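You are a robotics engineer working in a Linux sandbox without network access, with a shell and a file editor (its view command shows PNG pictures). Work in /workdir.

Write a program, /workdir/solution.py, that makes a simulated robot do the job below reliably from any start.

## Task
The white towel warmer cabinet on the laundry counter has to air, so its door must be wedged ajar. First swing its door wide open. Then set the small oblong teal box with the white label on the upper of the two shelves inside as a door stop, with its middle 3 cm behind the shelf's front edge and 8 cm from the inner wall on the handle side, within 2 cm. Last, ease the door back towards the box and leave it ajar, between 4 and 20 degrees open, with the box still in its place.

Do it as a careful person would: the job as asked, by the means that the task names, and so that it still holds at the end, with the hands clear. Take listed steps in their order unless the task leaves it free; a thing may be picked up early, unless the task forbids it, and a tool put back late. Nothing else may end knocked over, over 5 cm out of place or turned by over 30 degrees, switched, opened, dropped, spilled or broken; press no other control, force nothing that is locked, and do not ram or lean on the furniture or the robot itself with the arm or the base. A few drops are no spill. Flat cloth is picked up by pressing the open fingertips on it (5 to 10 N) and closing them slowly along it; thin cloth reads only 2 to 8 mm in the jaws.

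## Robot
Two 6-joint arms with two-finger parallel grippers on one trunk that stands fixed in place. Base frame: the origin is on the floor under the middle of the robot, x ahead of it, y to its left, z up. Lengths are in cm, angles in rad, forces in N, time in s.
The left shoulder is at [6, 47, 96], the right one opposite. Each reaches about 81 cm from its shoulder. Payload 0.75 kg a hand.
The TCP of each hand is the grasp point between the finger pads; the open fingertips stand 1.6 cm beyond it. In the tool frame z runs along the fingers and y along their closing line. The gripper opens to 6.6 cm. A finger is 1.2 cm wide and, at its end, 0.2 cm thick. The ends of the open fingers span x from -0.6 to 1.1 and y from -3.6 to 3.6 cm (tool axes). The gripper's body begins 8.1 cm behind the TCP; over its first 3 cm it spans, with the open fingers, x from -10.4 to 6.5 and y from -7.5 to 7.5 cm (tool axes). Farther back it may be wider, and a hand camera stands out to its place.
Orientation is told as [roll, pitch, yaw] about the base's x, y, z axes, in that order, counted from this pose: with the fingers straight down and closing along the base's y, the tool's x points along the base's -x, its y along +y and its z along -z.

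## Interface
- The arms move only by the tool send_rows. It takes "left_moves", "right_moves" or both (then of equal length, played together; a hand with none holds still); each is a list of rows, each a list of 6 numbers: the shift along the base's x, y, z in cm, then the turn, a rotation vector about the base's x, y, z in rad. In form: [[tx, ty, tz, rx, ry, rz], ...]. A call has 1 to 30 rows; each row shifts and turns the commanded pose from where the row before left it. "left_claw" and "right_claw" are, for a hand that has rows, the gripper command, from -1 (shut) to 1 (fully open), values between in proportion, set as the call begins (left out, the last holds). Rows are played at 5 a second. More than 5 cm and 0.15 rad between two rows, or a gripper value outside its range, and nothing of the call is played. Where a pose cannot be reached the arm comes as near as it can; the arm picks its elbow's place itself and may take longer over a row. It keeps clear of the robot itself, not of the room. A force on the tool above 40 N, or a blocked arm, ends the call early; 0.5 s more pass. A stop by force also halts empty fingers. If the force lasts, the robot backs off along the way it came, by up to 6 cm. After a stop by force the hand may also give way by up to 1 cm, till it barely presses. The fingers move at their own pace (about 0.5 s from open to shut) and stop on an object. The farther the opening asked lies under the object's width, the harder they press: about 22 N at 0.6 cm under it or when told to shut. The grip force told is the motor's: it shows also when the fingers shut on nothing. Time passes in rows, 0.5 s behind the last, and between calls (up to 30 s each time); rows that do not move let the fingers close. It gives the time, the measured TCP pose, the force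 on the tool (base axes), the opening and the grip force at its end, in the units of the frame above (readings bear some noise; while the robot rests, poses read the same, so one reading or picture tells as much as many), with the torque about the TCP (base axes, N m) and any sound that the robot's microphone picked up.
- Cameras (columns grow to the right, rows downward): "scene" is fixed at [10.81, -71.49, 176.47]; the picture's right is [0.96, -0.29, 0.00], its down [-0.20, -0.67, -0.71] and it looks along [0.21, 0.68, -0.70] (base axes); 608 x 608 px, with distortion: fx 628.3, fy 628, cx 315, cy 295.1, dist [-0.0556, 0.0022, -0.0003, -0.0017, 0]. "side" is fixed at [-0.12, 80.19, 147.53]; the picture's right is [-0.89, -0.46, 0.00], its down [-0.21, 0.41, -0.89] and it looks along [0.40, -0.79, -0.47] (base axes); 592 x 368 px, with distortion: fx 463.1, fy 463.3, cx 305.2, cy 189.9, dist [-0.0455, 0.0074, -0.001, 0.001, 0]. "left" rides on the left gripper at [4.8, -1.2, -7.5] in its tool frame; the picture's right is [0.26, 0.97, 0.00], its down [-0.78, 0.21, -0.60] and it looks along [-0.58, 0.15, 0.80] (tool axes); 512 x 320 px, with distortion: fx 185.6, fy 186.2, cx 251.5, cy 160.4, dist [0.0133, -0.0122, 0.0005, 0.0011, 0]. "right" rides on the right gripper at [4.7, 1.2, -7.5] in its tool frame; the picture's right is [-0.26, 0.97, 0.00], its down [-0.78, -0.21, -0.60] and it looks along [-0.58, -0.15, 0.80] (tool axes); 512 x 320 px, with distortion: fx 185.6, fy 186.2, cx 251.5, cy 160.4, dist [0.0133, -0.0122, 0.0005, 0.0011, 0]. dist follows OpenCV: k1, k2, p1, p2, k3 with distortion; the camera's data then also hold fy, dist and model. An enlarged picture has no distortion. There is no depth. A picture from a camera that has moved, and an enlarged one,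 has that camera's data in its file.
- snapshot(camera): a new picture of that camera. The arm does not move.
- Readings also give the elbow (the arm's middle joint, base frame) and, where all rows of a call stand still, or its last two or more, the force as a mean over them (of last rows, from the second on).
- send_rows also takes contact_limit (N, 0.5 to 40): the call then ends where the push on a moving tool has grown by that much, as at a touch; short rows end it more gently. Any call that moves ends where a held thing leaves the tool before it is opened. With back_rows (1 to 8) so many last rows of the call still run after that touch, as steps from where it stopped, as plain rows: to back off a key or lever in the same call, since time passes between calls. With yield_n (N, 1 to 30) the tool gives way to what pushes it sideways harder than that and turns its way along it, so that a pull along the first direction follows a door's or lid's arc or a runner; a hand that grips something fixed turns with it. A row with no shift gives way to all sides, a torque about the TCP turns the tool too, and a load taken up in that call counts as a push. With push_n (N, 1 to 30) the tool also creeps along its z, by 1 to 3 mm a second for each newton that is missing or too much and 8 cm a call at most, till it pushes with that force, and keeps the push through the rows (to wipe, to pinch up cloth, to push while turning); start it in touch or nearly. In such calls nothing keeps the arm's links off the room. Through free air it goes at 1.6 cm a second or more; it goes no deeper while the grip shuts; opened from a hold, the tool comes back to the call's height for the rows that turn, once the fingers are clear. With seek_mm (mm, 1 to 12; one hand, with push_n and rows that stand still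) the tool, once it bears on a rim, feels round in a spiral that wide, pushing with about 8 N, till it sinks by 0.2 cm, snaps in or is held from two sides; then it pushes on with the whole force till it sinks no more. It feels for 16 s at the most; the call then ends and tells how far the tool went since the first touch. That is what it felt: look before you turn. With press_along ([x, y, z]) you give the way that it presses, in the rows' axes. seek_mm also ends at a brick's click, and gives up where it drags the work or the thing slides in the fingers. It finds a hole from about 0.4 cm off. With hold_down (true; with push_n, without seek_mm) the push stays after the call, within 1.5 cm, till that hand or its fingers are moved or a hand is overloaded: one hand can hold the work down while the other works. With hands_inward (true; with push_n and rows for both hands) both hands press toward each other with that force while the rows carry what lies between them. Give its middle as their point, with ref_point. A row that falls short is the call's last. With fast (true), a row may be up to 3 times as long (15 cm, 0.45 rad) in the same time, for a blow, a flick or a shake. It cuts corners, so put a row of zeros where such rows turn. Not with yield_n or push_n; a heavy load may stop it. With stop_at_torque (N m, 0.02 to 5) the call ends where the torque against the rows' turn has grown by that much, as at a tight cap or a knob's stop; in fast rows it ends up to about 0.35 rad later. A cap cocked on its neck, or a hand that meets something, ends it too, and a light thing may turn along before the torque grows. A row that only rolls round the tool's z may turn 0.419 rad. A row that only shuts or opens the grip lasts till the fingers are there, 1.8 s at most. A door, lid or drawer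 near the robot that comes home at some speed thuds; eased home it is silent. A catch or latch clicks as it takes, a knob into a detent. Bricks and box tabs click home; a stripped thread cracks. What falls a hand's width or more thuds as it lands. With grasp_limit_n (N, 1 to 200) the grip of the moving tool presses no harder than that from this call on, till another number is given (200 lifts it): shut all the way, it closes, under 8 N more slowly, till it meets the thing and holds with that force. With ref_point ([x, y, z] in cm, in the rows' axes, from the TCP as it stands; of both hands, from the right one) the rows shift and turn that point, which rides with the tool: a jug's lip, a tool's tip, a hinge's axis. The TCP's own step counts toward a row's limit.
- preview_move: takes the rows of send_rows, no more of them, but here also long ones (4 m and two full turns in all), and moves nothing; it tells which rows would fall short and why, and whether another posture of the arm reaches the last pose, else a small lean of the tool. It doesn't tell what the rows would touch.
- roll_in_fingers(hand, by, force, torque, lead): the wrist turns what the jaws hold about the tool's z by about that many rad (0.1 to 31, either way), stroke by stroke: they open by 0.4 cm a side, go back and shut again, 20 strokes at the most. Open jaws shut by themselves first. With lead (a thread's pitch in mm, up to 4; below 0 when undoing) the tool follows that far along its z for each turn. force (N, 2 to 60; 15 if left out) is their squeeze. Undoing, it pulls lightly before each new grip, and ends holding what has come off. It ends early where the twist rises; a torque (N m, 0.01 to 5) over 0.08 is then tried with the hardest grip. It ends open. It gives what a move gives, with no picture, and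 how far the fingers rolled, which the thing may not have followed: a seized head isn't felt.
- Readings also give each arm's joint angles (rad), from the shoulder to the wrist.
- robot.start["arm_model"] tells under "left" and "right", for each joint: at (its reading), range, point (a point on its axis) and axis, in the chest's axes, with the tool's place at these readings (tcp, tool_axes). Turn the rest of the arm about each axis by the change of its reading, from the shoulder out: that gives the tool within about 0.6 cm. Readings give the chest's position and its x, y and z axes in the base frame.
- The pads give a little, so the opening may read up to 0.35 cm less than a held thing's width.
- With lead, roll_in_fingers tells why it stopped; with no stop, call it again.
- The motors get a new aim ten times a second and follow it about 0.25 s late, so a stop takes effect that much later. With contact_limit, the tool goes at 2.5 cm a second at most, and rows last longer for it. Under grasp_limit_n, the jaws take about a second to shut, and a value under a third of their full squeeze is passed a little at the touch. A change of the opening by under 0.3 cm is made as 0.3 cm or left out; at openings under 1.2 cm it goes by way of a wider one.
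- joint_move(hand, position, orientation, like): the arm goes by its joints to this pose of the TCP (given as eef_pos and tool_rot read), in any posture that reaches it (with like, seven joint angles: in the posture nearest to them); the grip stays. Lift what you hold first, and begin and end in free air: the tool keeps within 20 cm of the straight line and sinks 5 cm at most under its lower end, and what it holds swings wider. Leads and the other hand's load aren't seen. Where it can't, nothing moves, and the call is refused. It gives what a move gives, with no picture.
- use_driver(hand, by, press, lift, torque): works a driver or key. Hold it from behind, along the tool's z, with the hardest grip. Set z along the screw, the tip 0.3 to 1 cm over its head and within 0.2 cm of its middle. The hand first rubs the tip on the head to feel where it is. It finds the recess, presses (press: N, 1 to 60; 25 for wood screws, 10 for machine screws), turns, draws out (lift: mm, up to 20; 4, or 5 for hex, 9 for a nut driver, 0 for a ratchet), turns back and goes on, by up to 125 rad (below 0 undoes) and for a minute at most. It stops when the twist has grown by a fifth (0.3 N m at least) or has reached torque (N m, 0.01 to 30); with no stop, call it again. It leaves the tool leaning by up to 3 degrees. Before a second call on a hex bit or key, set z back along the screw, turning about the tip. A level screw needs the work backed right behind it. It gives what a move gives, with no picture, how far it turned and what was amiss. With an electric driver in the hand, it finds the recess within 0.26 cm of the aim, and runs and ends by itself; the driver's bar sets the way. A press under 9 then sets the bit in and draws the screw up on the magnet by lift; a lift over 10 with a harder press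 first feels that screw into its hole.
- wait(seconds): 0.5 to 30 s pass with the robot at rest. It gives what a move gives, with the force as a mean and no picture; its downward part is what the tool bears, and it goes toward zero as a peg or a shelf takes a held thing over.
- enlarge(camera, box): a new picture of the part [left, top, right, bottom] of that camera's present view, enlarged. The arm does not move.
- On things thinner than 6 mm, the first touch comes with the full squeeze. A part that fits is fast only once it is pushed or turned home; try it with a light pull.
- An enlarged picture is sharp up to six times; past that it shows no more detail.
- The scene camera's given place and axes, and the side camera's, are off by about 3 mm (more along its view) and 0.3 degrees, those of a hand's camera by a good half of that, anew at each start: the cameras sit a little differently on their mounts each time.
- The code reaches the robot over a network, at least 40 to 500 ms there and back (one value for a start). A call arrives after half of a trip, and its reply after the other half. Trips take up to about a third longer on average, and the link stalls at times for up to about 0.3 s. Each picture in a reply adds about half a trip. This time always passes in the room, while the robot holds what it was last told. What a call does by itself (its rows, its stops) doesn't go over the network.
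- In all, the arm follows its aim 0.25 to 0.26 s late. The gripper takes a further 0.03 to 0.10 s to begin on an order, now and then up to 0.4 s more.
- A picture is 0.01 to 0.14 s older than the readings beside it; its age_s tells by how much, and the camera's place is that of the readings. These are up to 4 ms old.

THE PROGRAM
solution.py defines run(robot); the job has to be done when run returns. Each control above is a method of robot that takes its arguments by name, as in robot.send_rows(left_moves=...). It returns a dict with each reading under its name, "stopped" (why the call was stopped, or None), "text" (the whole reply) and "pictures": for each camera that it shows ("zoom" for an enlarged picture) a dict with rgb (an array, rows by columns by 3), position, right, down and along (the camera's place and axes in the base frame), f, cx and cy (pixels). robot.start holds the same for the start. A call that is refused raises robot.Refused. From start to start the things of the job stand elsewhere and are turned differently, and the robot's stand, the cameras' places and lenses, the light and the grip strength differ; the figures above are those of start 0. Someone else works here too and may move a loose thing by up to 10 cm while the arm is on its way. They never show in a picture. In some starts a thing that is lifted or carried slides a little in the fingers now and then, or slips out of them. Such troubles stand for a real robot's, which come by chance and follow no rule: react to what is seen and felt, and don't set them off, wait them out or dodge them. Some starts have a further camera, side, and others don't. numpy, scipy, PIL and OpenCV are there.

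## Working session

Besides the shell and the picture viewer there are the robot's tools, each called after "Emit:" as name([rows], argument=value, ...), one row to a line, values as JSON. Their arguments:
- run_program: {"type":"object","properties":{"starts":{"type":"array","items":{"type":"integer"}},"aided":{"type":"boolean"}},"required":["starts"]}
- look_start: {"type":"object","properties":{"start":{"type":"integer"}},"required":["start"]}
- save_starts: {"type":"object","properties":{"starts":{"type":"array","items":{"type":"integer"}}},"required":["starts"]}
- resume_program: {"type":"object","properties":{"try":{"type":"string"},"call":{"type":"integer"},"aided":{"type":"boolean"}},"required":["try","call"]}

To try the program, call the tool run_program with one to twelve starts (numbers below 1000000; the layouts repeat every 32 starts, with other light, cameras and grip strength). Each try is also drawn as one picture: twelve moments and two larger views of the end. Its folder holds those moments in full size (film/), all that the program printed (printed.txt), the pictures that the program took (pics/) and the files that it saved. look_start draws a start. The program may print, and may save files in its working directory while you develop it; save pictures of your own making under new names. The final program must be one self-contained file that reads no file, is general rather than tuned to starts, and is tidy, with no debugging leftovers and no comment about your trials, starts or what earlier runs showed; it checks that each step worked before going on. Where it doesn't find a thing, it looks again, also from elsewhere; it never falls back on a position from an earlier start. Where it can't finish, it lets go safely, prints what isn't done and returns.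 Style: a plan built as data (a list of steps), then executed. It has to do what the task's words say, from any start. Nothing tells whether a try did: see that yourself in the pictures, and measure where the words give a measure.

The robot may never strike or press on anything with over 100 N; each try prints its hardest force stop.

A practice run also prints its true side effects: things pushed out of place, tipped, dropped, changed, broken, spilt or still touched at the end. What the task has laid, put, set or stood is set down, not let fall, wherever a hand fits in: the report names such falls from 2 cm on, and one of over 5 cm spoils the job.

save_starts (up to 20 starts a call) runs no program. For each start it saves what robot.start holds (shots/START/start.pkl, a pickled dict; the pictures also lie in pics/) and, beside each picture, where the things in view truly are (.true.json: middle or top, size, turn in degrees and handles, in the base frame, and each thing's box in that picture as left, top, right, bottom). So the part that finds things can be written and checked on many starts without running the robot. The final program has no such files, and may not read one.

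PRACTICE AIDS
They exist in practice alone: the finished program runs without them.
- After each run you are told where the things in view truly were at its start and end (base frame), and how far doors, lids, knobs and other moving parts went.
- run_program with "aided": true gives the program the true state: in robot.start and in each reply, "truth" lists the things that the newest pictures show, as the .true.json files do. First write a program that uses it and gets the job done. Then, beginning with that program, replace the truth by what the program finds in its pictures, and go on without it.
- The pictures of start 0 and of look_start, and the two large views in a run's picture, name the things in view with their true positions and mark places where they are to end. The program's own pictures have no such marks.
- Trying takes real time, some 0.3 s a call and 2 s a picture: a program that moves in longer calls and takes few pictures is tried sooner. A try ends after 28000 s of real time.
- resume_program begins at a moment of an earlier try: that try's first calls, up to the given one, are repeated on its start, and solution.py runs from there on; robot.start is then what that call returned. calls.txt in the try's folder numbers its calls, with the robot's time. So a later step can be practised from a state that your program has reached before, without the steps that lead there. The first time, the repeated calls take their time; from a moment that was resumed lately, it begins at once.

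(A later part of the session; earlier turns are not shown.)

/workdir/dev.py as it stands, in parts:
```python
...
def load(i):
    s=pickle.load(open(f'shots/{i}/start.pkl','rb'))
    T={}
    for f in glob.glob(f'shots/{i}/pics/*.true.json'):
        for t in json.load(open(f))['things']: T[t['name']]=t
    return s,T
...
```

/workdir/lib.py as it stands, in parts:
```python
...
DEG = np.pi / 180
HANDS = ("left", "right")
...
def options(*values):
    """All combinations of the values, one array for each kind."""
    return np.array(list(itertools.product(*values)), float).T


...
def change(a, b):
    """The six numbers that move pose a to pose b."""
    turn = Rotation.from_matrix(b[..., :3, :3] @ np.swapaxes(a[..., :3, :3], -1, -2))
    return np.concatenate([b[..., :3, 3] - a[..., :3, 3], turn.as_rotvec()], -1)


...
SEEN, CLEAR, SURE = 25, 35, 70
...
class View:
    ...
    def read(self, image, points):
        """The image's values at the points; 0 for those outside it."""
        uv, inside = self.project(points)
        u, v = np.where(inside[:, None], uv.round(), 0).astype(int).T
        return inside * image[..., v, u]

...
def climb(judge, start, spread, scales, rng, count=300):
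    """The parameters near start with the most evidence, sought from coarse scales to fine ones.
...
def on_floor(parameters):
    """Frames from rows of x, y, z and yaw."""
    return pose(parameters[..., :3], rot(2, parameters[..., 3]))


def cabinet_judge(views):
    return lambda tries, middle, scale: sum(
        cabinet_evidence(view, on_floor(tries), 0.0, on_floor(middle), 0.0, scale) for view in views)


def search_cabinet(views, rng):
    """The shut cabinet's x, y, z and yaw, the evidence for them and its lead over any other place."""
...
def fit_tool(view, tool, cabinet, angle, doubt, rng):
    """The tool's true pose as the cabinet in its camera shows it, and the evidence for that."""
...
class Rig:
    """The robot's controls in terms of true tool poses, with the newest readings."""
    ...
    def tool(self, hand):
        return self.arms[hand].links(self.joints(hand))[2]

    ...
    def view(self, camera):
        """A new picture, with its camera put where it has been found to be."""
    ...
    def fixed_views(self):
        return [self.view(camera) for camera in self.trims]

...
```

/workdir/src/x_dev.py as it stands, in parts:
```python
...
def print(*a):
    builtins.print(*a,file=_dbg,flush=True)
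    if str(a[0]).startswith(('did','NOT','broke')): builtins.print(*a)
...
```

View /workdir/v/a.png

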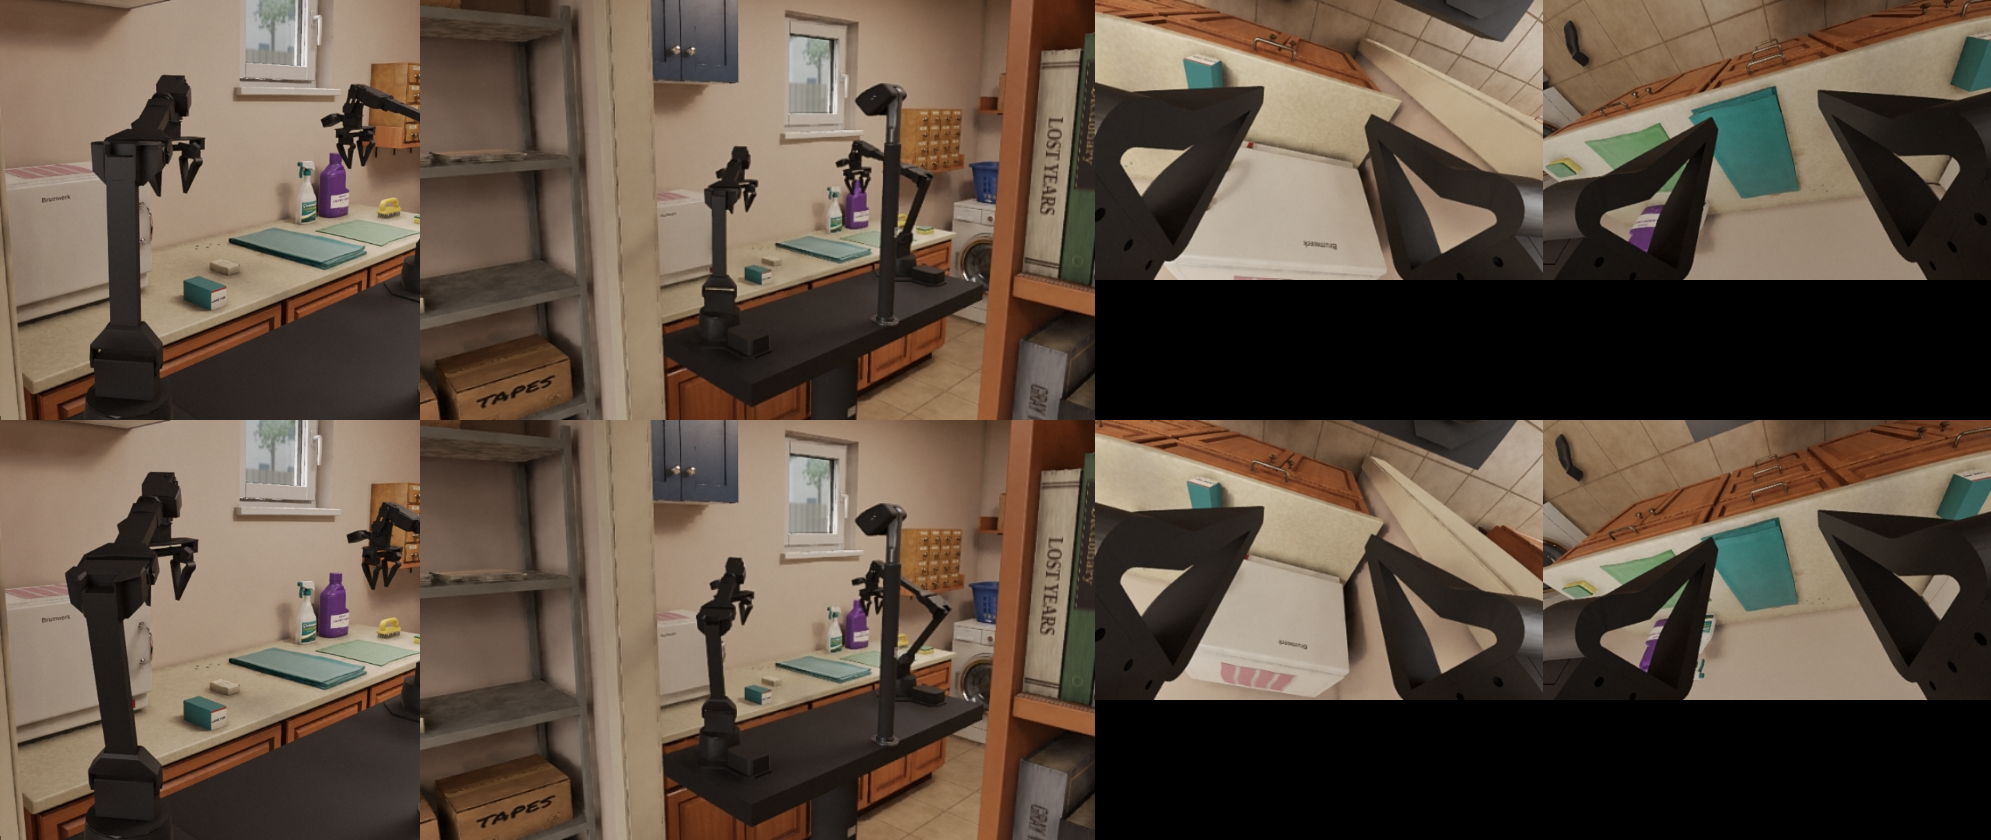

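```bash
cd /workdir; cat > r1.py <<'E'
import lib,dev,sys,time
from lib import *
np.set_printoptions(suppress=True,linewidth=200,precision=2)
class R:
    def __init__(s,start): s.start=start
    def snapshot(s,camera): return s.start
def setup(st):
    start,T=dev.load(st);rig=Rig(R(start))
    return rig,T
if __name__=='__main__':
  for st in map(int,sys.argv[1:]):
    rig,T=setup(st);piv=np.r_[T['towel warmer door']['pivot'][:2],0,0] if 'towel warmer door' in T else None
    vs={c:rig.view(c) for c in rig.robot.start['pictures']}
    print(st,piv,{c:np.round(v.frame[:3,3]) for c,v in vs.items() if c not in HANDS})
    for c,v in vs.items():
        print('  ',c,climb(cabinet_judge([v]),piv,(0.7,0.7,0.5,0.7*DEG),(2.5,1.7),rig.rng), fit_tool(v,rig.tool(c),on_floor(piv),0.0,1.1,rig.rng)[1] if c in HANDS else '')
    f=[vs[c] for c in rig.trims]
    print(search_cabinet(f,rig.rng),search_cabinet(list(vs.values()),rig.rng))
E
python r1.py 5031 7 0; for f in shots/*/pics/000_scene.json; do python - "$f" <<'E'
import json,sys,os
f=sys.argv[1];a=json.load(open(f));g=f.replace('scene','side')
print(f.split('/')[1],[round(x) for x in a['position']],round(a['f']),([round(x) for x in json.load(open(g))['position']],round(json.load(open(g))['f'])) if os.path.exists(g) else None)
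E
done | sort -n
```

```text
5031 [59.9 44.8  0.   0. ] {'scene': array([-56.,  86., 134.]), 'side': array([-122.,  144.,  152.])}
   scene (array([60.31, 44.5 , -0.15,  0.  ]), 57.25610452206026) 
   right (array([59.92, 45.17,  0.25,  0.  ]), 3.482484915130713) 7.005281647389969
   left (array([59.04, 43.4 , -1.25, -0.01]), 89.17411543101596) 92.80185153413126
   side (array([60.19, 45.13, -0.31,  0.  ]), 54.173967708522085) 
(array([60.21, 45.01,  0.  , -0.01]), 110.25510768155016, 9.567583351493795) (array([57.33, 46.23,  0.  ,  0.02]), 157.58937003703255, 5.696818320902366)
7 [59.9 44.8  0.   0. ] {'scene': array([ -5.,  32., 190.]), 'side': array([  7., -97., 126.])}
   scene (array([59.89, 44.77, -0.16,  0.01]), 125.04745433906082) 
   right (array([59.58, 46.19,  0.66,  0.  ]), 12.165322466141745) 13.089008969867972
   left (array([59.47, 43.4 , -1.01, -0.01]), 91.94500001548367) 94.60424451856568
   side (array([60.23, 44.94,  0.05, -0.  ]), 155.4137339623809) 
(array([59.96, 44.81,  0.  ,  0.  ]), 275.9458071616916, 275.9458071616916) (array([59.92, 44.8 ,  0.  ,  0.  ]), 320.96725278078384, 320.96725278078384)
0 [59.9 44.8  0.   0. ] {'scene': array([ 11., -71., 176.]), 'side': array([ -0.,  80., 148.])}
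   scene (array([59.79, 44.71,  0.17, -0.  ]), 227.60826350042817) 
   right (array([60.28, 44.35, -0.1 ,  0.  ]), 6.771335708094727) 13.645528754012037
   left (array([57.96, 43.6 , -2.32,  0.  ]), 81.74933913727237) 102.08924232416163
   side (array([60.  , 45.13,  0.16, -0.  ]), 89.04949674376329) 
(array([60.01, 44.98,  0.  , -0.  ]), 313.67112287739246, 197.05268655016954) (array([60.01, 44.96,  0.  , -0.  ]), 360.8137534365717, 360.8137534365717)
0 [11, -71, 176] 628 ([0, 80, 148], 463)
1 [4, -88, 176] 778 ([-24, -193, 143], 491)
2 [-45, -61, 227] 778 ([-57, -115, 141], 491)
3 [-20, -51, 196] 742 ([10, -72, 122], 378)
4 [-7, -61, 197] 778 ([-56, -60, 128], 491)
5 [-7, -104, 186] 778 ([-34, 57, 132], 491)
6 [14, -54, 162] 512 ([-86, -215, 194], 491)
7 [-5, 32, 190] 778 ([7, -97, 126], 491)
8 [14, 69, 172] 642 ([-71, 120, 146], 491)
9 [6, 1, 202] 535 ([-2, 85, 130], 491)
10 [13, -54, 164] 529 ([-21, -188, 163], 491)
11 [-15, -104, 209] 778 ([-24, -40, 131], 453)
12 [29, 5, 197] 712 ([-19, -45, 131], 456)
13 [-3, -123, 196] 778 ([-60, -54, 133], 491)
14 [11, -58, 158] 530 ([-79, -151, 181], 491)
15 [-10, -78, 178] 778 ([-30, -33, 133], 466)
16 [-49, -45, 169] 725 ([14, -73, 125], 375)
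17 [4, -81, 187] 778 ([21, -78, 129], 370)
18 [11, -45, 172] 554 ([-27, -41, 125], 459)
19 [-24, -105, 205] 778 ([-61, -53, 128], 491)
20 [18, 20, 195] 695 ([-15, -97, 126], 491)
21 [37, -71, 155] 632 ([-20, -45, 130], 459)
22 [12, -72, 176] 630 ([-10, 82, 122], 491)
23 [21, 20, 197] 739 ([9, -72, 126], 374)
24 [11, -45, 170] 544 ([-59, -56, 126], 491)
25 [10, -44, 173] 562 ([-56, -49, 152], 491)
26 [-21, -29, 152] 531 ([-20, -134, 147], 491)
27 [22, 24, 195] 727 ([-52, -116, 146], 491)
28 [-76, -123, 224] 778 ([11, -71, 120], 379)
29 [-25, 60, 181] 412 ([-103, 125, 133], 491)
30 [-16, -50, 201] 778 ([12, -103, 154], 491)
31 [18, -24, 205] 778 ([-3, 79, 148], 460)
100 [-20, -30, 155] 489 ([12, 18, 193], 359)
133 [-27, 62, 177] 410 ([1, -84, 130], 491)
166 [-45, -87, 206] 778 ([16, -66, 143], 371)
199 [10, -16, 203] 778 ([-5, 83, 135], 491)
232 [14, -71, 177] 778 ([1, 77, 149], 456)
265 [16, 64, 180] 631 ([-38, 51, 133], 491)
298 [-3, -20, 180] 649 ([17, -73, 133], 370)
331 [0, -53, 151] 562 ([-84, -78, 158], 491)
364 [-27, -87, 217] 778 ([-53, -115, 142], 491)
397 [5, -57, 155] 542 ([-54, -61, 141], 491)
430 [-2, -25, 178] 661 ([-20, -50, 125], 408)
463 [11, 19, 193] 474 ([-26, -42, 129], 460)
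496 [14, -5, 193] 552 ([-59, -54, 134], 491)
529 [-45, -43, 172] 778 ([8, -69, 138], 374)
562 [-14, -51, 201] 778 ([10, -73, 121], 376)
595 [-17, -62, 190] 778 ([16, -73, 130], 370)
628 [5, 3, 227] 643 ([-29, -34, 131], 471)
661 [-40, -72, 223] 778 ([-19, -48, 129], 491)
694 [5, 70, 168] 665 ([-72, 63, 133], 491)
727 [-4, -22, 178] 663 ([21, -70, 145], 370)
5031 [-56, 86, 134] 778 ([-122, 144, 152], 491)
```

Emit:
save_starts(starts=[6000,6001,6002,6003,6004,6005,6006,6007,6008,6009,6010,6011,6012,6013,6014,6015,6016,6017,6018,6019])

```text
shots/6000: start.pkl, pics/000_scene.true.json, pics/000_right.true.json, pics/000_left.true.json, pics/000_side.true.json
shots/6001: start.pkl, pics/000_scene.true.json, pics/000_right.true.json, pics/000_left.true.json, pics/000_side.true.json
shots/6002: start.pkl, pics/000_scene.true.json, pics/000_right.true.json, pics/000_left.true.json, pics/000_side.true.json
shots/6003: start.pkl, pics/000_scene.true.json, pics/000_right.true.json, pics/000_left.true.json, pics/000_side.true.json
shots/6004: start.pkl, pics/000_scene.true.json, pics/000_right.true.json, pics/000_left.true.json, pics/000_side.true.json
shots/6005: start.pkl, pics/000_scene.true.json, pics/000_right.true.json, pics/000_left.true.json, pics/000_side.true.json
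shots/6006: start.pkl, pics/000_scene.true.json, pics/000_right.true.json, pics/000_left.true.json, pics/000_side.true.json
shots/6007: start.pkl, pics/000_scene.true.json, pics/000_right.true.json, pics/000_left.true.json, pics/000_side.true.json
shots/6008: start.pkl, pics/000_scene.true.json, pics/000_right.true.json, pics/000_left.true.json, pics/000_side.true.json
shots/6009: start.pkl, pics/000_scene.true.json, pics/000_right.true.json, pics/000_left.true.json, pics/000_side.true.json
shots/6010: start.pkl, pics/000_scene.true.json, pics/000_right.true.json, pics/000_left.true.json, pics/000_side.true.json
shots/6011: start.pkl, pics/000_scene.true.json, pics/000_right.true.json, pics/000_left.true.json, pics/000_side.true.json
shots/6012: start.pkl, pics/000_scene.true.json, pics/000_right.true.json, pics/000_left.true.json, pics/000_side.true.json
shots/6013: start.pkl, pics/000_scene.true.json, pics/000_right.true.json, pics/000_left.true.json, pics/000_side.true.json
shots/6014: start.pkl, pics/000_scene.true.json, pics/000_right.true.json, pics/000_left.true.json, pics/000_side.true.json
shots/6015: start.pkl, pics/000_scene.true.json, pics/000_right.true.json, pics/000_left.true.json
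shots/6016: start.pkl, pics/000_scene.true.json, pics/000_right.true.json, pics/000_left.true.json, pics/000_side.true.json
shots/6017: start.pkl, pics/000_scene.true.json, pics/000_right.true.json, pics/000_left.true.json, pics/000_side.true.json
shots/6018: start.pkl, pics/000_scene.true.json, pics/000_right.true.json, pics/000_left.true.json, pics/000_side.true.json
shots/6019: start.pkl, pics/000_scene.true.json, pics/000_right.true.json, pics/000_left.true.json, pics/000_side.true.json
```

Emit:
save_starts(starts=[6020,6021,6022,6023,6024,6025,6026,6027,6028,6029,6030,6031,6032,6033,6034,6035,6036,6037,6038,6039])

```text
shots/6020: start.pkl, pics/000_scene.true.json, pics/000_right.true.json, pics/000_left.true.json, pics/000_side.true.json
shots/6021: start.pkl, pics/000_scene.true.json, pics/000_right.true.json, pics/000_left.true.json, pics/000_side.true.json
shots/6022: start.pkl, pics/000_scene.true.json, pics/000_right.true.json, pics/000_left.true.json, pics/000_side.true.json
shots/6023: start.pkl, pics/000_scene.true.json, pics/000_right.true.json, pics/000_left.true.json, pics/000_side.true.json
shots/6024: start.pkl, pics/000_scene.true.json, pics/000_right.true.json, pics/000_left.true.json, pics/000_side.true.json
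shots/6025: start.pkl, pics/000_scene.true.json, pics/000_right.true.json, pics/000_left.true.json, pics/000_side.true.json
shots/6026: start.pkl, pics/000_scene.true.json, pics/000_right.true.json, pics/000_left.true.json, pics/000_side.true.json
shots/6027: start.pkl, pics/000_scene.true.json, pics/000_right.true.json, pics/000_left.true.json, pics/000_side.true.json
shots/6028: start.pkl, pics/000_scene.true.json, pics/000_right.true.json, pics/000_left.true.json, pics/000_side.true.json
shots/6029: start.pkl, pics/000_scene.true.json, pics/000_right.true.json, pics/000_left.true.json, pics/000_side.true.json
shots/6030: start.pkl, pics/000_scene.true.json, pics/000_right.true.json, pics/000_left.true.json, pics/000_side.true.json
shots/6031: start.pkl, pics/000_scene.true.json, pics/000_right.true.json, pics/000_left.true.json, pics/000_side.true.json
shots/6032: start.pkl, pics/000_scene.true.json, pics/000_right.true.json, pics/000_left.true.json, pics/000_side.true.json
shots/6033: start.pkl, pics/000_scene.true.json, pics/000_right.true.json, pics/000_left.true.json, pics/000_side.true.json
shots/6034: start.pkl, pics/000_scene.true.json, pics/000_right.true.json, pics/000_left.true.json, pics/000_side.true.json
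shots/6035: start.pkl, pics/000_scene.true.json, pics/000_right.true.json, pics/000_left.true.json, pics/000_side.true.json
shots/6036: start.pkl, pics/000_scene.true.json, pics/000_right.true.json, pics/000_left.true.json, pics/000_side.true.json
shots/6037: start.pkl, pics/000_scene.true.json, pics/000_right.true.json, pics/000_left.true.json, pics/000_side.true.json
shots/6038: start.pkl, pics/000_scene.true.json, pics/000_right.true.json, pics/000_left.true.json, pics/000_side.true.json
shots/6039: start.pkl, pics/000_scene.true.json, pics/000_right.true.json, pics/000_left.true.json, pics/000_side.true.json
```

Emit:
save_starts(starts=[6040,6041,6042,6043,6044,6045,6046,6047,6048,6049,6050,6051,6052,6053,6054,6055,6056,6057,6058,6059])

```text
shots/6040: start.pkl, pics/000_scene.true.json, pics/000_right.true.json, pics/000_left.true.json, pics/000_side.true.json
shots/6041: start.pkl, pics/000_scene.true.json, pics/000_right.true.json, pics/000_left.true.json, pics/000_side.true.json
shots/6042: start.pkl, pics/000_scene.true.json, pics/000_right.true.json, pics/000_left.true.json, pics/000_side.true.json
shots/6043: start.pkl, pics/000_scene.true.json, pics/000_right.true.json, pics/000_left.true.json, pics/000_side.true.json
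shots/6044: start.pkl, pics/000_scene.true.json, pics/000_right.true.json, pics/000_left.true.json, pics/000_side.true.json
shots/6045: start.pkl, pics/000_scene.true.json, pics/000_right.true.json, pics/000_left.true.json, pics/000_side.true.json
shots/6046: start.pkl, pics/000_scene.true.json, pics/000_right.true.json, pics/000_left.true.json, pics/000_side.true.json
shots/6047: start.pkl, pics/000_scene.true.json, pics/000_right.true.json, pics/000_left.true.json, pics/000_side.true.json
shots/6048: start.pkl, pics/000_scene.true.json, pics/000_right.true.json, pics/000_left.true.json, pics/000_side.true.json
shots/6049: start.pkl, pics/000_scene.true.json, pics/000_right.true.json, pics/000_left.true.json, pics/000_side.true.json
shots/6050: start.pkl, pics/000_scene.true.json, pics/000_right.true.json, pics/000_left.true.json, pics/000_side.true.json
shots/6051: start.pkl, pics/000_scene.true.json, pics/000_right.true.json, pics/000_left.true.json, pics/000_side.true.json
shots/6052: start.pkl, pics/000_scene.true.json, pics/000_right.true.json, pics/000_left.true.json, pics/000_side.true.json
shots/6053: start.pkl, pics/000_scene.true.json, pics/000_right.true.json, pics/000_left.true.json, pics/000_side.true.json
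shots/6054: start.pkl, pics/000_scene.true.json, pics/000_right.true.json, pics/000_left.true.json, pics/000_side.true.json
shots/6055: start.pkl, pics/000_scene.true.json, pics/000_right.true.json, pics/000_left.true.json
shots/6056: start.pkl, pics/000_scene.true.json, pics/000_right.true.json, pics/000_left.true.json, pics/000_side.true.json
shots/6057: start.pkl, pics/000_scene.true.json, pics/000_right.true.json, pics/000_left.true.json, pics/000_side.true.json
shots/6058: start.pkl, pics/000_scene.true.json, pics/000_right.true.json, pics/000_left.true.json, pics/000_side.true.json
shots/6059: start.pkl, pics/000_scene.true.json, pics/000_right.true.json, pics/000_left.true.json, pics/000_side.true.json
```

Emit:
save_starts(starts=[6060,6061,6062,6063,6064,6065,6066,6067,6068,6069,6070,6071,6072,6073,6074,6075,6076,6077,6078,6079])

```text
shots/6060: start.pkl, pics/000_scene.true.json, pics/000_right.true.json, pics/000_left.true.json, pics/000_side.true.json
shots/6061: start.pkl, pics/000_scene.true.json, pics/000_right.true.json, pics/000_left.true.json, pics/000_side.true.json
shots/6062: start.pkl, pics/000_scene.true.json, pics/000_right.true.json, pics/000_left.true.json, pics/000_side.true.json
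shots/6063: start.pkl, pics/000_scene.true.json, pics/000_right.true.json, pics/000_left.true.json, pics/000_side.true.json
shots/6064: start.pkl, pics/000_scene.true.json, pics/000_right.true.json, pics/000_left.true.json, pics/000_side.true.json
shots/6065: start.pkl, pics/000_scene.true.json, pics/000_right.true.json, pics/000_left.true.json, pics/000_side.true.json
shots/6066: start.pkl, pics/000_scene.true.json, pics/000_right.true.json, pics/000_left.true.json, pics/000_side.true.json
shots/6067: start.pkl, pics/000_scene.true.json, pics/000_right.true.json, pics/000_left.true.json, pics/000_side.true.json
shots/6068: start.pkl, pics/000_scene.true.json, pics/000_right.true.json, pics/000_left.true.json, pics/000_side.true.json
shots/6069: start.pkl, pics/000_scene.true.json, pics/000_right.true.json, pics/000_left.true.json, pics/000_side.true.json
shots/6070: start.pkl, pics/000_scene.true.json, pics/000_right.true.json, pics/000_left.true.json, pics/000_side.true.json
shots/6071: start.pkl, pics/000_scene.true.json, pics/000_right.true.json, pics/000_left.true.json, pics/000_side.true.json
shots/6072: start.pkl, pics/000_scene.true.json, pics/000_right.true.json, pics/000_left.true.json, pics/000_side.true.json
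shots/6073: start.pkl, pics/000_scene.true.json, pics/000_right.true.json, pics/000_left.true.json, pics/000_side.true.json
shots/6074: start.pkl, pics/000_scene.true.json, pics/000_right.true.json, pics/000_left.true.json, pics/000_side.true.json
shots/6075: start.pkl, pics/000_scene.true.json, pics/000_right.true.json, pics/000_left.true.json, pics/000_side.true.json
shots/6076: start.pkl, pics/000_scene.true.json, pics/000_right.true.json, pics/000_left.true.json, pics/000_side.true.json
shots/6077: start.pkl, pics/000_scene.true.json, pics/000_right.true.json, pics/000_left.true.json, pics/000_side.true.json
shots/6078: start.pkl, pics/000_scene.true.json, pics/000_right.true.json, pics/000_left.true.json, pics/000_side.true.json
shots/6079: start.pkl, pics/000_scene.true.json, pics/000_right.true.json, pics/000_left.true.json, pics/000_side.true.json
```

```bash
df -h /workdir | tail -1; du -sh /workdir/shots /workdir/runs
```

```text
/dev/vda        252G  4.7G   77G   6% /
515M	/workdir/shots
2.6G	/workdir/runs
```

Emit:
save_starts(starts=[6080,6085,6087,6088,6089,6102,6109,6111,6112,6117,6119,6120,6121,6134,6141,6143,6144,6149,6151,6152])

```text
shots/6080: start.pkl, pics/000_scene.true.json, pics/000_right.true.json, pics/000_left.true.json, pics/000_side.true.json
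shots/6085: start.pkl, pics/000_scene.true.json, pics/000_right.true.json, pics/000_left.true.json, pics/000_side.true.json
shots/6087: start.pkl, pics/000_scene.true.json, pics/000_right.true.json, pics/000_left.true.json
shots/6088: start.pkl, pics/000_scene.true.json, pics/000_right.true.json, pics/000_left.true.json, pics/000_side.true.json
shots/6089: start.pkl, pics/000_scene.true.json, pics/000_right.true.json, pics/000_left.true.json, pics/000_side.true.json
shots/6102: start.pkl, pics/000_scene.true.json, pics/000_right.true.json, pics/000_left.true.json, pics/000_side.true.json
shots/6109: start.pkl, pics/000_scene.true.json, pics/000_right.true.json, pics/000_left.true.json, pics/000_side.true.json
shots/6111: start.pkl, pics/000_scene.true.json, pics/000_right.true.json, pics/000_left.true.json, pics/000_side.true.json
shots/6112: start.pkl, pics/000_scene.true.json, pics/000_right.true.json, pics/000_left.true.json, pics/000_side.true.json
shots/6117: start.pkl, pics/000_scene.true.json, pics/000_right.true.json, pics/000_left.true.json, pics/000_side.true.json
shots/6119: start.pkl, pics/000_scene.true.json, pics/000_right.true.json, pics/000_left.true.json, pics/000_side.true.json
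shots/6120: start.pkl, pics/000_scene.true.json, pics/000_right.true.json, pics/000_left.true.json, pics/000_side.true.json
shots/6121: start.pkl, pics/000_scene.true.json, pics/000_right.true.json, pics/000_left.true.json, pics/000_side.true.json
shots/6134: start.pkl, pics/000_scene.true.json, pics/000_right.true.json, pics/000_left.true.json, pics/000_side.true.json
shots/6141: start.pkl, pics/000_scene.true.json, pics/000_right.true.json, pics/000_left.true.json, pics/000_side.true.json
shots/6143: start.pkl, pics/000_scene.true.json, pics/000_right.true.json, pics/000_left.true.json, pics/000_side.true.json
shots/6144: start.pkl, pics/000_scene.true.json, pics/000_right.true.json, pics/000_left.true.json, pics/000_side.true.json
shots/6149: start.pkl, pics/000_scene.true.json, pics/000_right.true.json, pics/000_left.true.json, pics/000_side.true.json
shots/6151: start.pkl, pics/000_scene.true.json, pics/000_right.true.json, pics/000_left.true.json, pics/000_side.true.json
shots/6152: start.pkl, pics/000_scene.true.json, pics/000_right.true.json, pics/000_left.true.json, pics/000_side.true.json
```

Emit:
save_starts(starts=[6153,6166,6173,6175,6176,6181,6183,6184,6185,6198,6205,6207,6208,6213,6215,6216,6217,6230,6237,6239])

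```text
shots/6153: start.pkl, pics/000_scene.true.json, pics/000_right.true.json, pics/000_left.true.json, pics/000_side.true.json
shots/6166: start.pkl, pics/000_scene.true.json, pics/000_right.true.json, pics/000_left.true.json, pics/000_side.true.json
shots/6173: start.pkl, pics/000_scene.true.json, pics/000_right.true.json, pics/000_left.true.json, pics/000_side.true.json
shots/6175: start.pkl, pics/000_scene.true.json, pics/000_right.true.json, pics/000_left.true.json, pics/000_side.true.json
shots/6176: start.pkl, pics/000_scene.true.json, pics/000_right.true.json, pics/000_left.true.json, pics/000_side.true.json
shots/6181: start.pkl, pics/000_scene.true.json, pics/000_right.true.json, pics/000_left.true.json, pics/000_side.true.json
shots/6183: start.pkl, pics/000_scene.true.json, pics/000_right.true.json, pics/000_left.true.json, pics/000_side.true.json
shots/6184: start.pkl, pics/000_scene.true.json, pics/000_right.true.json, pics/000_left.true.json, pics/000_side.true.json
shots/6185: start.pkl, pics/000_scene.true.json, pics/000_right.true.json, pics/000_left.true.json, pics/000_side.true.json
shots/6198: start.pkl, pics/000_scene.true.json, pics/000_right.true.json, pics/000_left.true.json, pics/000_side.true.json
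shots/6205: start.pkl, pics/000_scene.true.json, pics/000_right.true.json, pics/000_left.true.json, pics/000_side.true.json
shots/6207: start.pkl, pics/000_scene.true.json, pics/000_right.true.json, pics/000_left.true.json, pics/000_side.true.json
shots/6208: start.pkl, pics/000_scene.true.json, pics/000_right.true.json, pics/000_left.true.json, pics/000_side.true.json
shots/6213: start.pkl, pics/000_scene.true.json, pics/000_right.true.json, pics/000_left.true.json, pics/000_side.true.json
shots/6215: start.pkl, pics/000_scene.true.json, pics/000_right.true.json, pics/000_left.true.json, pics/000_side.true.json
shots/6216: start.pkl, pics/000_scene.true.json, pics/000_right.true.json, pics/000_left.true.json, pics/000_side.true.json
shots/6217: start.pkl, pics/000_scene.true.json, pics/000_right.true.json, pics/000_left.true.json, pics/000_side.true.json
shots/6230: start.pkl, pics/000_scene.true.json, pics/000_right.true.json, pics/000_left.true.json, pics/000_side.true.json
shots/6237: start.pkl, pics/000_scene.true.json, pics/000_right.true.json, pics/000_left.true.json, pics/000_side.true.json
shots/6239: start.pkl, pics/000_scene.true.json, pics/000_right.true.json, pics/000_left.true.json, pics/000_side.true.json
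```

Emit:
save_starts(starts=[6240,6245,6247,6248,6249,6262,6269,6271,6272,6277,6279,6280,6281,6294,6301,6303,6304,6309,6311,6312])

```text
shots/6240: start.pkl, pics/000_scene.true.json, pics/000_right.true.json, pics/000_left.true.json, pics/000_side.true.json
shots/6245: start.pkl, pics/000_scene.true.json, pics/000_right.true.json, pics/000_left.true.json, pics/000_side.true.json
shots/6247: start.pkl, pics/000_scene.true.json, pics/000_right.true.json, pics/000_left.true.json, pics/000_side.true.json
shots/6248: start.pkl, pics/000_scene.true.json, pics/000_right.true.json, pics/000_left.true.json, pics/000_side.true.json
shots/6249: start.pkl, pics/000_scene.true.json, pics/000_right.true.json, pics/000_left.true.json, pics/000_side.true.json
shots/6262: start.pkl, pics/000_scene.true.json, pics/000_right.true.json, pics/000_left.true.json, pics/000_side.true.json
shots/6269: start.pkl, pics/000_scene.true.json, pics/000_right.true.json, pics/000_left.true.json, pics/000_side.true.json
shots/6271: start.pkl, pics/000_scene.true.json, pics/000_right.true.json, pics/000_left.true.json, pics/000_side.true.json
shots/6272: start.pkl, pics/000_scene.true.json, pics/000_right.true.json, pics/000_left.true.json, pics/000_side.true.json
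shots/6277: start.pkl, pics/000_scene.true.json, pics/000_right.true.json, pics/000_left.true.json, pics/000_side.true.json
shots/6279: start.pkl, pics/000_scene.true.json, pics/000_right.true.json, pics/000_left.true.json, pics/000_side.true.json
shots/6280: start.pkl, pics/000_scene.true.json, pics/000_right.true.json, pics/000_left.true.json, pics/000_side.true.json
shots/6281: start.pkl, pics/000_scene.true.json, pics/000_right.true.json, pics/000_left.true.json, pics/000_side.true.json
shots/6294: start.pkl, pics/000_scene.true.json, pics/000_right.true.json, pics/000_left.true.json, pics/000_side.true.json
shots/6301: start.pkl, pics/000_scene.true.json, pics/000_right.true.json, pics/000_left.true.json, pics/000_side.true.json
shots/6303: start.pkl, pics/000_scene.true.json, pics/000_right.true.json, pics/000_left.true.json, pics/000_side.true.json
shots/6304: start.pkl, pics/000_scene.true.json, pics/000_right.true.json, pics/000_left.true.json, pics/000_side.true.json
shots/6309: start.pkl, pics/000_scene.true.json, pics/000_right.true.json, pics/000_left.true.json, pics/000_side.true.json
shots/6311: start.pkl, pics/000_scene.true.json, pics/000_right.true.json, pics/000_left.true.json, pics/000_side.true.json
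shots/6312: start.pkl, pics/000_scene.true.json, pics/000_right.true.json, pics/000_left.true.json, pics/000_side.true.json
```

```bash
cd /workdir; cat > r2.py <<'E'
from r1 import *
import os,json
from multiprocessing import Pool
def one(st):
    rig,T=setup(st);piv=np.r_[T['towel warmer door']['pivot'][:2],0,0] if 'towel warmer door' in T else np.zeros(4)
    vs={c:rig.view(c) for c in rig.trims}
    p,m,l=search_cabinet(list(vs.values()),rig.rng)
    ms=[climb(cabinet_judge([v]),piv,(0.7,0.7,0.5,0.7*DEG),(2.5,1.7),rig.rng)[1] for v in vs.values()]
    return '%d L%2d piv %s err %5.1f %5.1f %5.1f merit %4.0f lead %4.0f %s | '%(st,st%32,piv[:2],*(p-piv)[:2],p[3]/DEG,m,l,'BAD' if m<SURE or l<25 else '   ')+'  '.join('%s %.0f'%(v.frame[:3,3].round().astype(int),k) for v,k in zip(vs.values(),ms))
if __name__=='__main__':
    sts=list(map(int,sys.argv[1:]))
    with Pool(2) as p:
        for r in p.imap(one,sts): print(r,flush=True)
E
export OMP_NUM_THREADS=1 OPENBLAS_NUM_THREADS=1; time python r2.py $(ls shots | awk '$1>=5000' | sort -n) > r2.txt; sort -k13,13n r2.txt | head -0; python - <<'E'
import re
L=open('/workdir/r2.txt').read().splitlines()
L.sort(key=lambda l:float(re.search(r'lead +(-?\d+)',l).group(1)))
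print(len(L));print('\n'.join(L[:30]))
E
```

```text
141
5031 L 7 piv [59.9 44.8] err   0.3   0.2  -0.7 merit  110 lead    9 BAD | [-56  86 134] 57  [-122  144  152] 54
6215 L 7 piv [59.9 44.8] err  -0.1   0.3  -0.4 merit  160 lead   28     | [-30  40 162] 101  [-179  168  161] 68
6055 L 7 piv [59.9 44.8] err   0.2   0.3   0.2 merit  123 lead   49     | [ 13  61 182] 127
6070 L22 piv [59.9 44.8] err  -1.1   0.9   0.2 merit  161 lead   51     | [-32  41 158] 105  [-131  135  147] 71
6248 L 8 piv [64.9 44.8] err   2.3  -0.8  -1.3 merit  147 lead   51     | [-26  43 157] 74  [-57 129 159] 77
6053 L 5 piv [59.9 44.8] err   0.2   0.4   0.1 merit  181 lead   53     | [  3  71 165] 115  [-177  168  170] 69
6038 L22 piv [59.9 44.8] err  -0.3   0.4  -0.6 merit  165 lead   55     | [  7  68 172] 111  [-27  68 122] 47
6240 L 0 piv [59.9 44.8] err   0.5  -0.3  -0.2 merit  196 lead   55     | [  1  72 162] 119  [-102  158  171] 82
6217 L 9 piv [59.9 44.8] err  -0.3   0.2  -0.9 merit  163 lead   56     | [-79  90 193] 81  [-38  44 143] 95
6245 L 5 piv [59.9 44.8] err  -0.8  -0.6   1.0 merit  196 lead   56     | [-54  88 132] 46  [   3 -132  130] 174
6149 L 5 piv [59.9 44.8] err   0.7   0.1  -0.2 merit  177 lead   58     | [ 10  65 177] 112  [-86 114 133] 66
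6013 L29 piv [59.9 44.8] err   1.5   0.8  -2.1 merit  169 lead   62     | [  4  77 157] 84  [-68  58 155] 109
6057 L 9 piv [59.9 44.8] err   1.4  -0.8  -0.2 merit  168 lead   66     | [  2  73 162] 113  [-81 113 152] 64
6269 L29 piv [59.9 44.8] err  -0.3   1.0   0.9 merit  230 lead   70     | [ 10  69 172] 96  [ 11 -99 123] 186
6112 L 0 piv [59.9 44.8] err   0.5  -0.3   0.8 merit  180 lead   71     | [-34 110 220] 86  [-37  54 128] 111
6249 L 9 piv [59.9 44.8] err   0.5   0.1  -0.4 merit  192 lead   71     | [-119  110  217] 89  [-35  44 149] 121
6184 L 8 piv [64.9 44.8] err   0.8   0.1  -0.4 merit  213 lead   72     | [-22  93 175] 119  [-36  49 122] 106
6047 L31 piv [59.9 44.8] err   0.7   0.0  -0.4 merit  250 lead   76     | [-24  69 174] 164  [-144  143  161] 88
6134 L22 piv [59.9 44.8] err   0.3  -0.1  -0.7 merit  173 lead   82     | [ 16  63 181] 98  [-86 108 152] 67
6301 L29 piv [59.9 44.8] err   1.5  -1.0   0.1 merit  188 lead   82     | [ -5  71 158] 132  [-85 114 134] 66
6056 L 8 piv [64.9 44.8] err   0.7  -0.7  -0.6 merit  226 lead   88     | [  9  64 174] 134  [-89 101 145] 88
6109 L29 piv [59.9 44.8] err  -0.5  -0.3   0.8 merit  234 lead   89     | [  5  40 192] 121  [-67  66 144] 119
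6141 L29 piv [59.9 44.8] err  -0.3   0.2  -0.1 merit  179 lead   91     | [ -8  32 188] 95  [-36  51 136] 85
6230 L22 piv [59.9 44.8] err   0.3  -0.7  -0.3 merit  238 lead   92     | [ 22  -9 208] 179  [-54  88 134] 63
6089 L 9 piv [59.9 44.8] err   0.8  -0.2  -0.3 merit  216 lead  103     | [ -3  32 191] 147  [ -3  82 140] 87
6087 L 7 piv [59.9 44.8] err  -0.1  -0.4  -0.1 merit  161 lead  104     | [ 23  52 192] 161
6144 L 0 piv [59.9 44.8] err   0.0  -0.2   0.4 merit  267 lead  104     | [ 14  49 191] 156  [-39  46 139] 114
6294 L22 piv [59.9 44.8] err   0.4   0.0  -0.5 merit  234 lead  110     | [ 15 -24 204] 177  [-85 113 139] 61
6205 L29 piv [59.9 44.8] err  -0.5   0.3   0.4 merit  229 lead  112     | [-26  45 163] 80  [ -1 -92 129] 154
6153 L 9 piv [59.9 44.8] err   0.3   0.3   0.2 merit  248 lead  116     | [ 15 -17 205] 170  [-36  52 137] 89
real	3m0.321s
user	5m47.361s
sys	0m4.579s
```

```bash
cd /workdir; cat > r3.py <<'E'
from r1 import *
for st in map(int,sys.argv[1:]):
    rig,T=setup(st);piv=np.r_[T['towel warmer door']['pivot'][:2],0,0];rng=rig.rng
    views=rig.fixed_views();hv={h:rig.view(h) for h in HANDS}
    judge, found = cabinet_judge(views), []
    cell = options(np.arange(-9, 10, 1.5), np.arange(-9, 10, 1.5), [0], np.array([-4, 0, 4]) * DEG).T
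    for middle in options((52, 71), np.arange(-30, 70, 19), [0], np.arange(-24, 25, 12) * DEG).T:
        merit = judge(middle + cell, middle, 4)
        found.append((merit.max(), middle + cell[merit.argmax()]))
    print(st)
    for _, seed in sorted(found, key=lambda f: -f[0])[:5]:
        p,m=climb(judge, seed, (2, 2, 0, 3 * DEG), (2.5, 1.7), rng, 120)
        out=[]
        for h in HANDS:
            t,k=fit_tool(hv[h],rig.tool(h),on_floor(p),0.0,1.1,rng);c=change(rig.tool(h),t)
            out.append('%s %.0f %s %s'%(h,k,c[:3].round(1),(c[3:]/DEG).round(1)))
        print('  ',(p-piv)[:2],'%.1f'%(p[3]/DEG),'%.0f'%m,out)
E
python r3.py 5031 6215 6248 6070 6013 6055
```

```text
5031
   [-0.7 -0.4] 2.2 101 ['left 92 [ 0.6 -0.5  0.5] [ 0.7 -1.4  2.6]', 'right 7 [ 0.  -0.   0.3] [ 2.2 -1.4 -1.9]']
   [0.32 0.22] -0.7 110 ['left 93 [-0.  -0.1 -0.5] [ 1.9 -2.7  1.2]', 'right 7 [ 0.  -0.1  0.2] [ 1.2 -2.  -1.5]']
   [5.14 1.96] -23.7 101 ['left 61 [ 0.1 -0.4 -1. ] [ 4.1 -2.  -0.4]', 'right 4 [-0.1  0.1 -0.1] [-0.7  1.7  0.8]']
   [0.85 0.92] -2.8 99 ['left 94 [-0.3  0.7 -0.5] [ 2.3 -2.8  0.4]', 'right 7 [-0.2 -0.2  0.2] [ 1.3 -1.7 -1.2]']
   [0.85 0.91] -2.7 99 ['left 94 [-0.3  0.6 -0.5] [ 2.3 -2.8  0.4]', 'right 7 [-0.2 -0.2  0.3] [ 1.2 -1.7 -1.1]']
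6215
   [-0.41  0.25] 0.2 159 ['left 96 [-0.3  0.7  0. ] [ 0.7 -1.3  1.3]', 'right 2 [-0.1  0.  -0. ] [ 0.5 -0.4  1. ]']
   [-0.2   0.33] -0.3 159 ['left 96 [-0.3  0.9  0. ] [ 0.8 -1.3  1. ]', 'right 2 [-0.1  0.   0. ] [ 0.7 -0.1  1. ]']
   [11.55 -1.17] -18.6 132 ['left 92 [-2.3  0.3 -1.4] [ 2.2 -9.4 -7.2]', 'right 2 [-0.1 -0.  -0.1] [-0.4  2.4 -0.7]']
   [-0.06  0.35] -0.5 160 ['left 96 [-0.2  1.   0. ] [ 0.8 -1.3  0.9]', 'right 2 [-0.1 -0.   0. ] [0.8 0.1 0.9]']
   [-0.2   0.34] -0.3 160 ['left 96 [-0.3  0.9  0. ] [ 0.8 -1.3  1. ]', 'right 2 [-0.1  0.   0. ] [ 0.7 -0.1  1. ]']
6248
   [ 1.75 -0.96] -0.2 145 ['left 94 [ 0.2 -0.5  0.8] [-4.2  1.9 -1.7]', 'right 10 [ 0.2 -0.2 -0.1] [-0.2 -2.5 -2. ]']
   [ 2.28 -0.79] -1.4 147 ['left 94 [-0.6 -0.6  0.5] [-3.8  0.9 -2.2]', 'right 11 [ 0.1 -0.3 -0. ] [ 0.2 -2.3 -2.7]']
   [12.31 -1.7 ] -19.0 93 ['left 80 [ 1.6 -0.5 -1.2] [-1.5 -2.9 -7.5]', 'right 7 [-0.1  0.   0. ] [ 1.2  2.5 -1.9]']
   [ 0.98 -1.09] 1.3 140 ['left 94 [ 0.1 -0.8  1. ] [-4.6  2.2 -0.9]', 'right 10 [ 0.1 -0.1 -0.1] [ 0.4 -2.  -2.1]']
   [ 1.11 -1.06] 1.0 141 ['left 94 [ 0.1 -0.7  0.9] [-4.6  2.1 -1. ]', 'right 10 [ 0.1 -0.1 -0.1] [ 0.4 -1.9 -2.1]']
6070
   [-1.19  0.83] 0.4 161 ['left 84 [-1.4 -0.3  0.2] [-0.5 -1.4 -0.7]', 'right 3 [ 0. -0. -0.] [ 0.2 -0.6  0.3]']
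   [-1.08  0.89] 0.1 161 ['left 84 [-1.4 -0.2  0.1] [-0.5 -1.4 -0.9]', 'right 3 [ 0. -0. -0.] [ 0.2 -0.5  0.2]']
   [-0.99  0.9 ] 0.0 161 ['left 84 [-1.4 -0.2  0.2] [-0.5 -1.4 -1. ]', 'right 3 [ 0. -0.  0.] [ 0.3 -0.4  0.2]']
   [7.34 0.31] -12.9 109 ['left 72 [ 0.8 -0.5 -0.2] [ 1.4 -2.8 -5.4]', 'right 2 [-0.1 -0.1 -0.1] [-1.1  1.7  0. ]']
   [-1.08  0.88] 0.2 161 ['left 84 [-1.4 -0.2  0.2] [-0.5 -1.4 -0.9]', 'right 3 [ 0.  0. -0.] [ 0.2 -0.5  0.2]']
6013
   [1.49 0.78] -2.1 169 ['left 99 [-0.1 -0.8  0. ] [-1.2  0.1  1.6]', 'right 7 [-0.1  0.1  0.4] [ 3.3 -3.2  1.4]']
   [1.54 0.81] -2.2 169 ['left 99 [-0.  -0.4  0.1] [-1.5  0.3  1.2]', 'right 7 [-0.2  0.   0.4] [ 3.4 -3.   1.4]']
   [1.34 0.68] -1.7 169 ['left 98 [ 0.  -0.7  0.2] [-1.5  0.3  1.5]', 'right 7 [-0.1  0.1  0.4] [ 3.3 -3.2  1.4]']
   [ 7.64 -0.2 ] -12.4 107 ['left 100 [ 1.2  1.6 -1.2] [ 0.4 -1.7 -5.4]', 'right 6 [0.2 0.2 0.4] [ 3.8 -1.5 -2.2]']
   [1.45 0.77] -2.0 169 ['left 98 [-0.  -0.4  0.2] [-1.5  0.3  1.2]', 'right 7 [-0.1  0.1  0.4] [ 3.2 -3.2  1.4]']
6055
   [0.07 0.15] 0.5 123 ['left 93 [ 0.2 -0.4  0.2] [ 1.6 -1.5  2.3]', 'right 10 [-0.1 -0.2  0.3] [ 1.3 -2.7 -1.4]']
   [0.13 0.21] 0.3 123 ['left 93 [ 0.2 -0.3  0.3] [ 1.7 -1.5  2.2]', 'right 10 [-0.  -0.2  0.2] [ 1.1 -3.  -1.3]']
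   [-0.04  0.07] 0.7 120 ['left 93 [ 0.3 -0.4  0.4] [ 1.5 -1.4  2.4]', 'right 10 [-0.  -0.2  0.2] [ 1.3 -2.7 -1.4]']
   [0.07 0.13] 0.4 123 ['left 93 [ 0.2 -0.4  0.3] [ 1.6 -1.5  2.3]', 'right 10 [-0.1 -0.2  0.3] [ 1.3 -2.7 -1.4]']
   [ 9.45 -1.18] -14.7 74 ['left 83 [ 1.5  0.9 -1. ] [ 6.4 -4.9 -6.6]', 'right 7 [ 0.3 -0.3  0.2] [ 0.2 -1.6 -5. ]']
```

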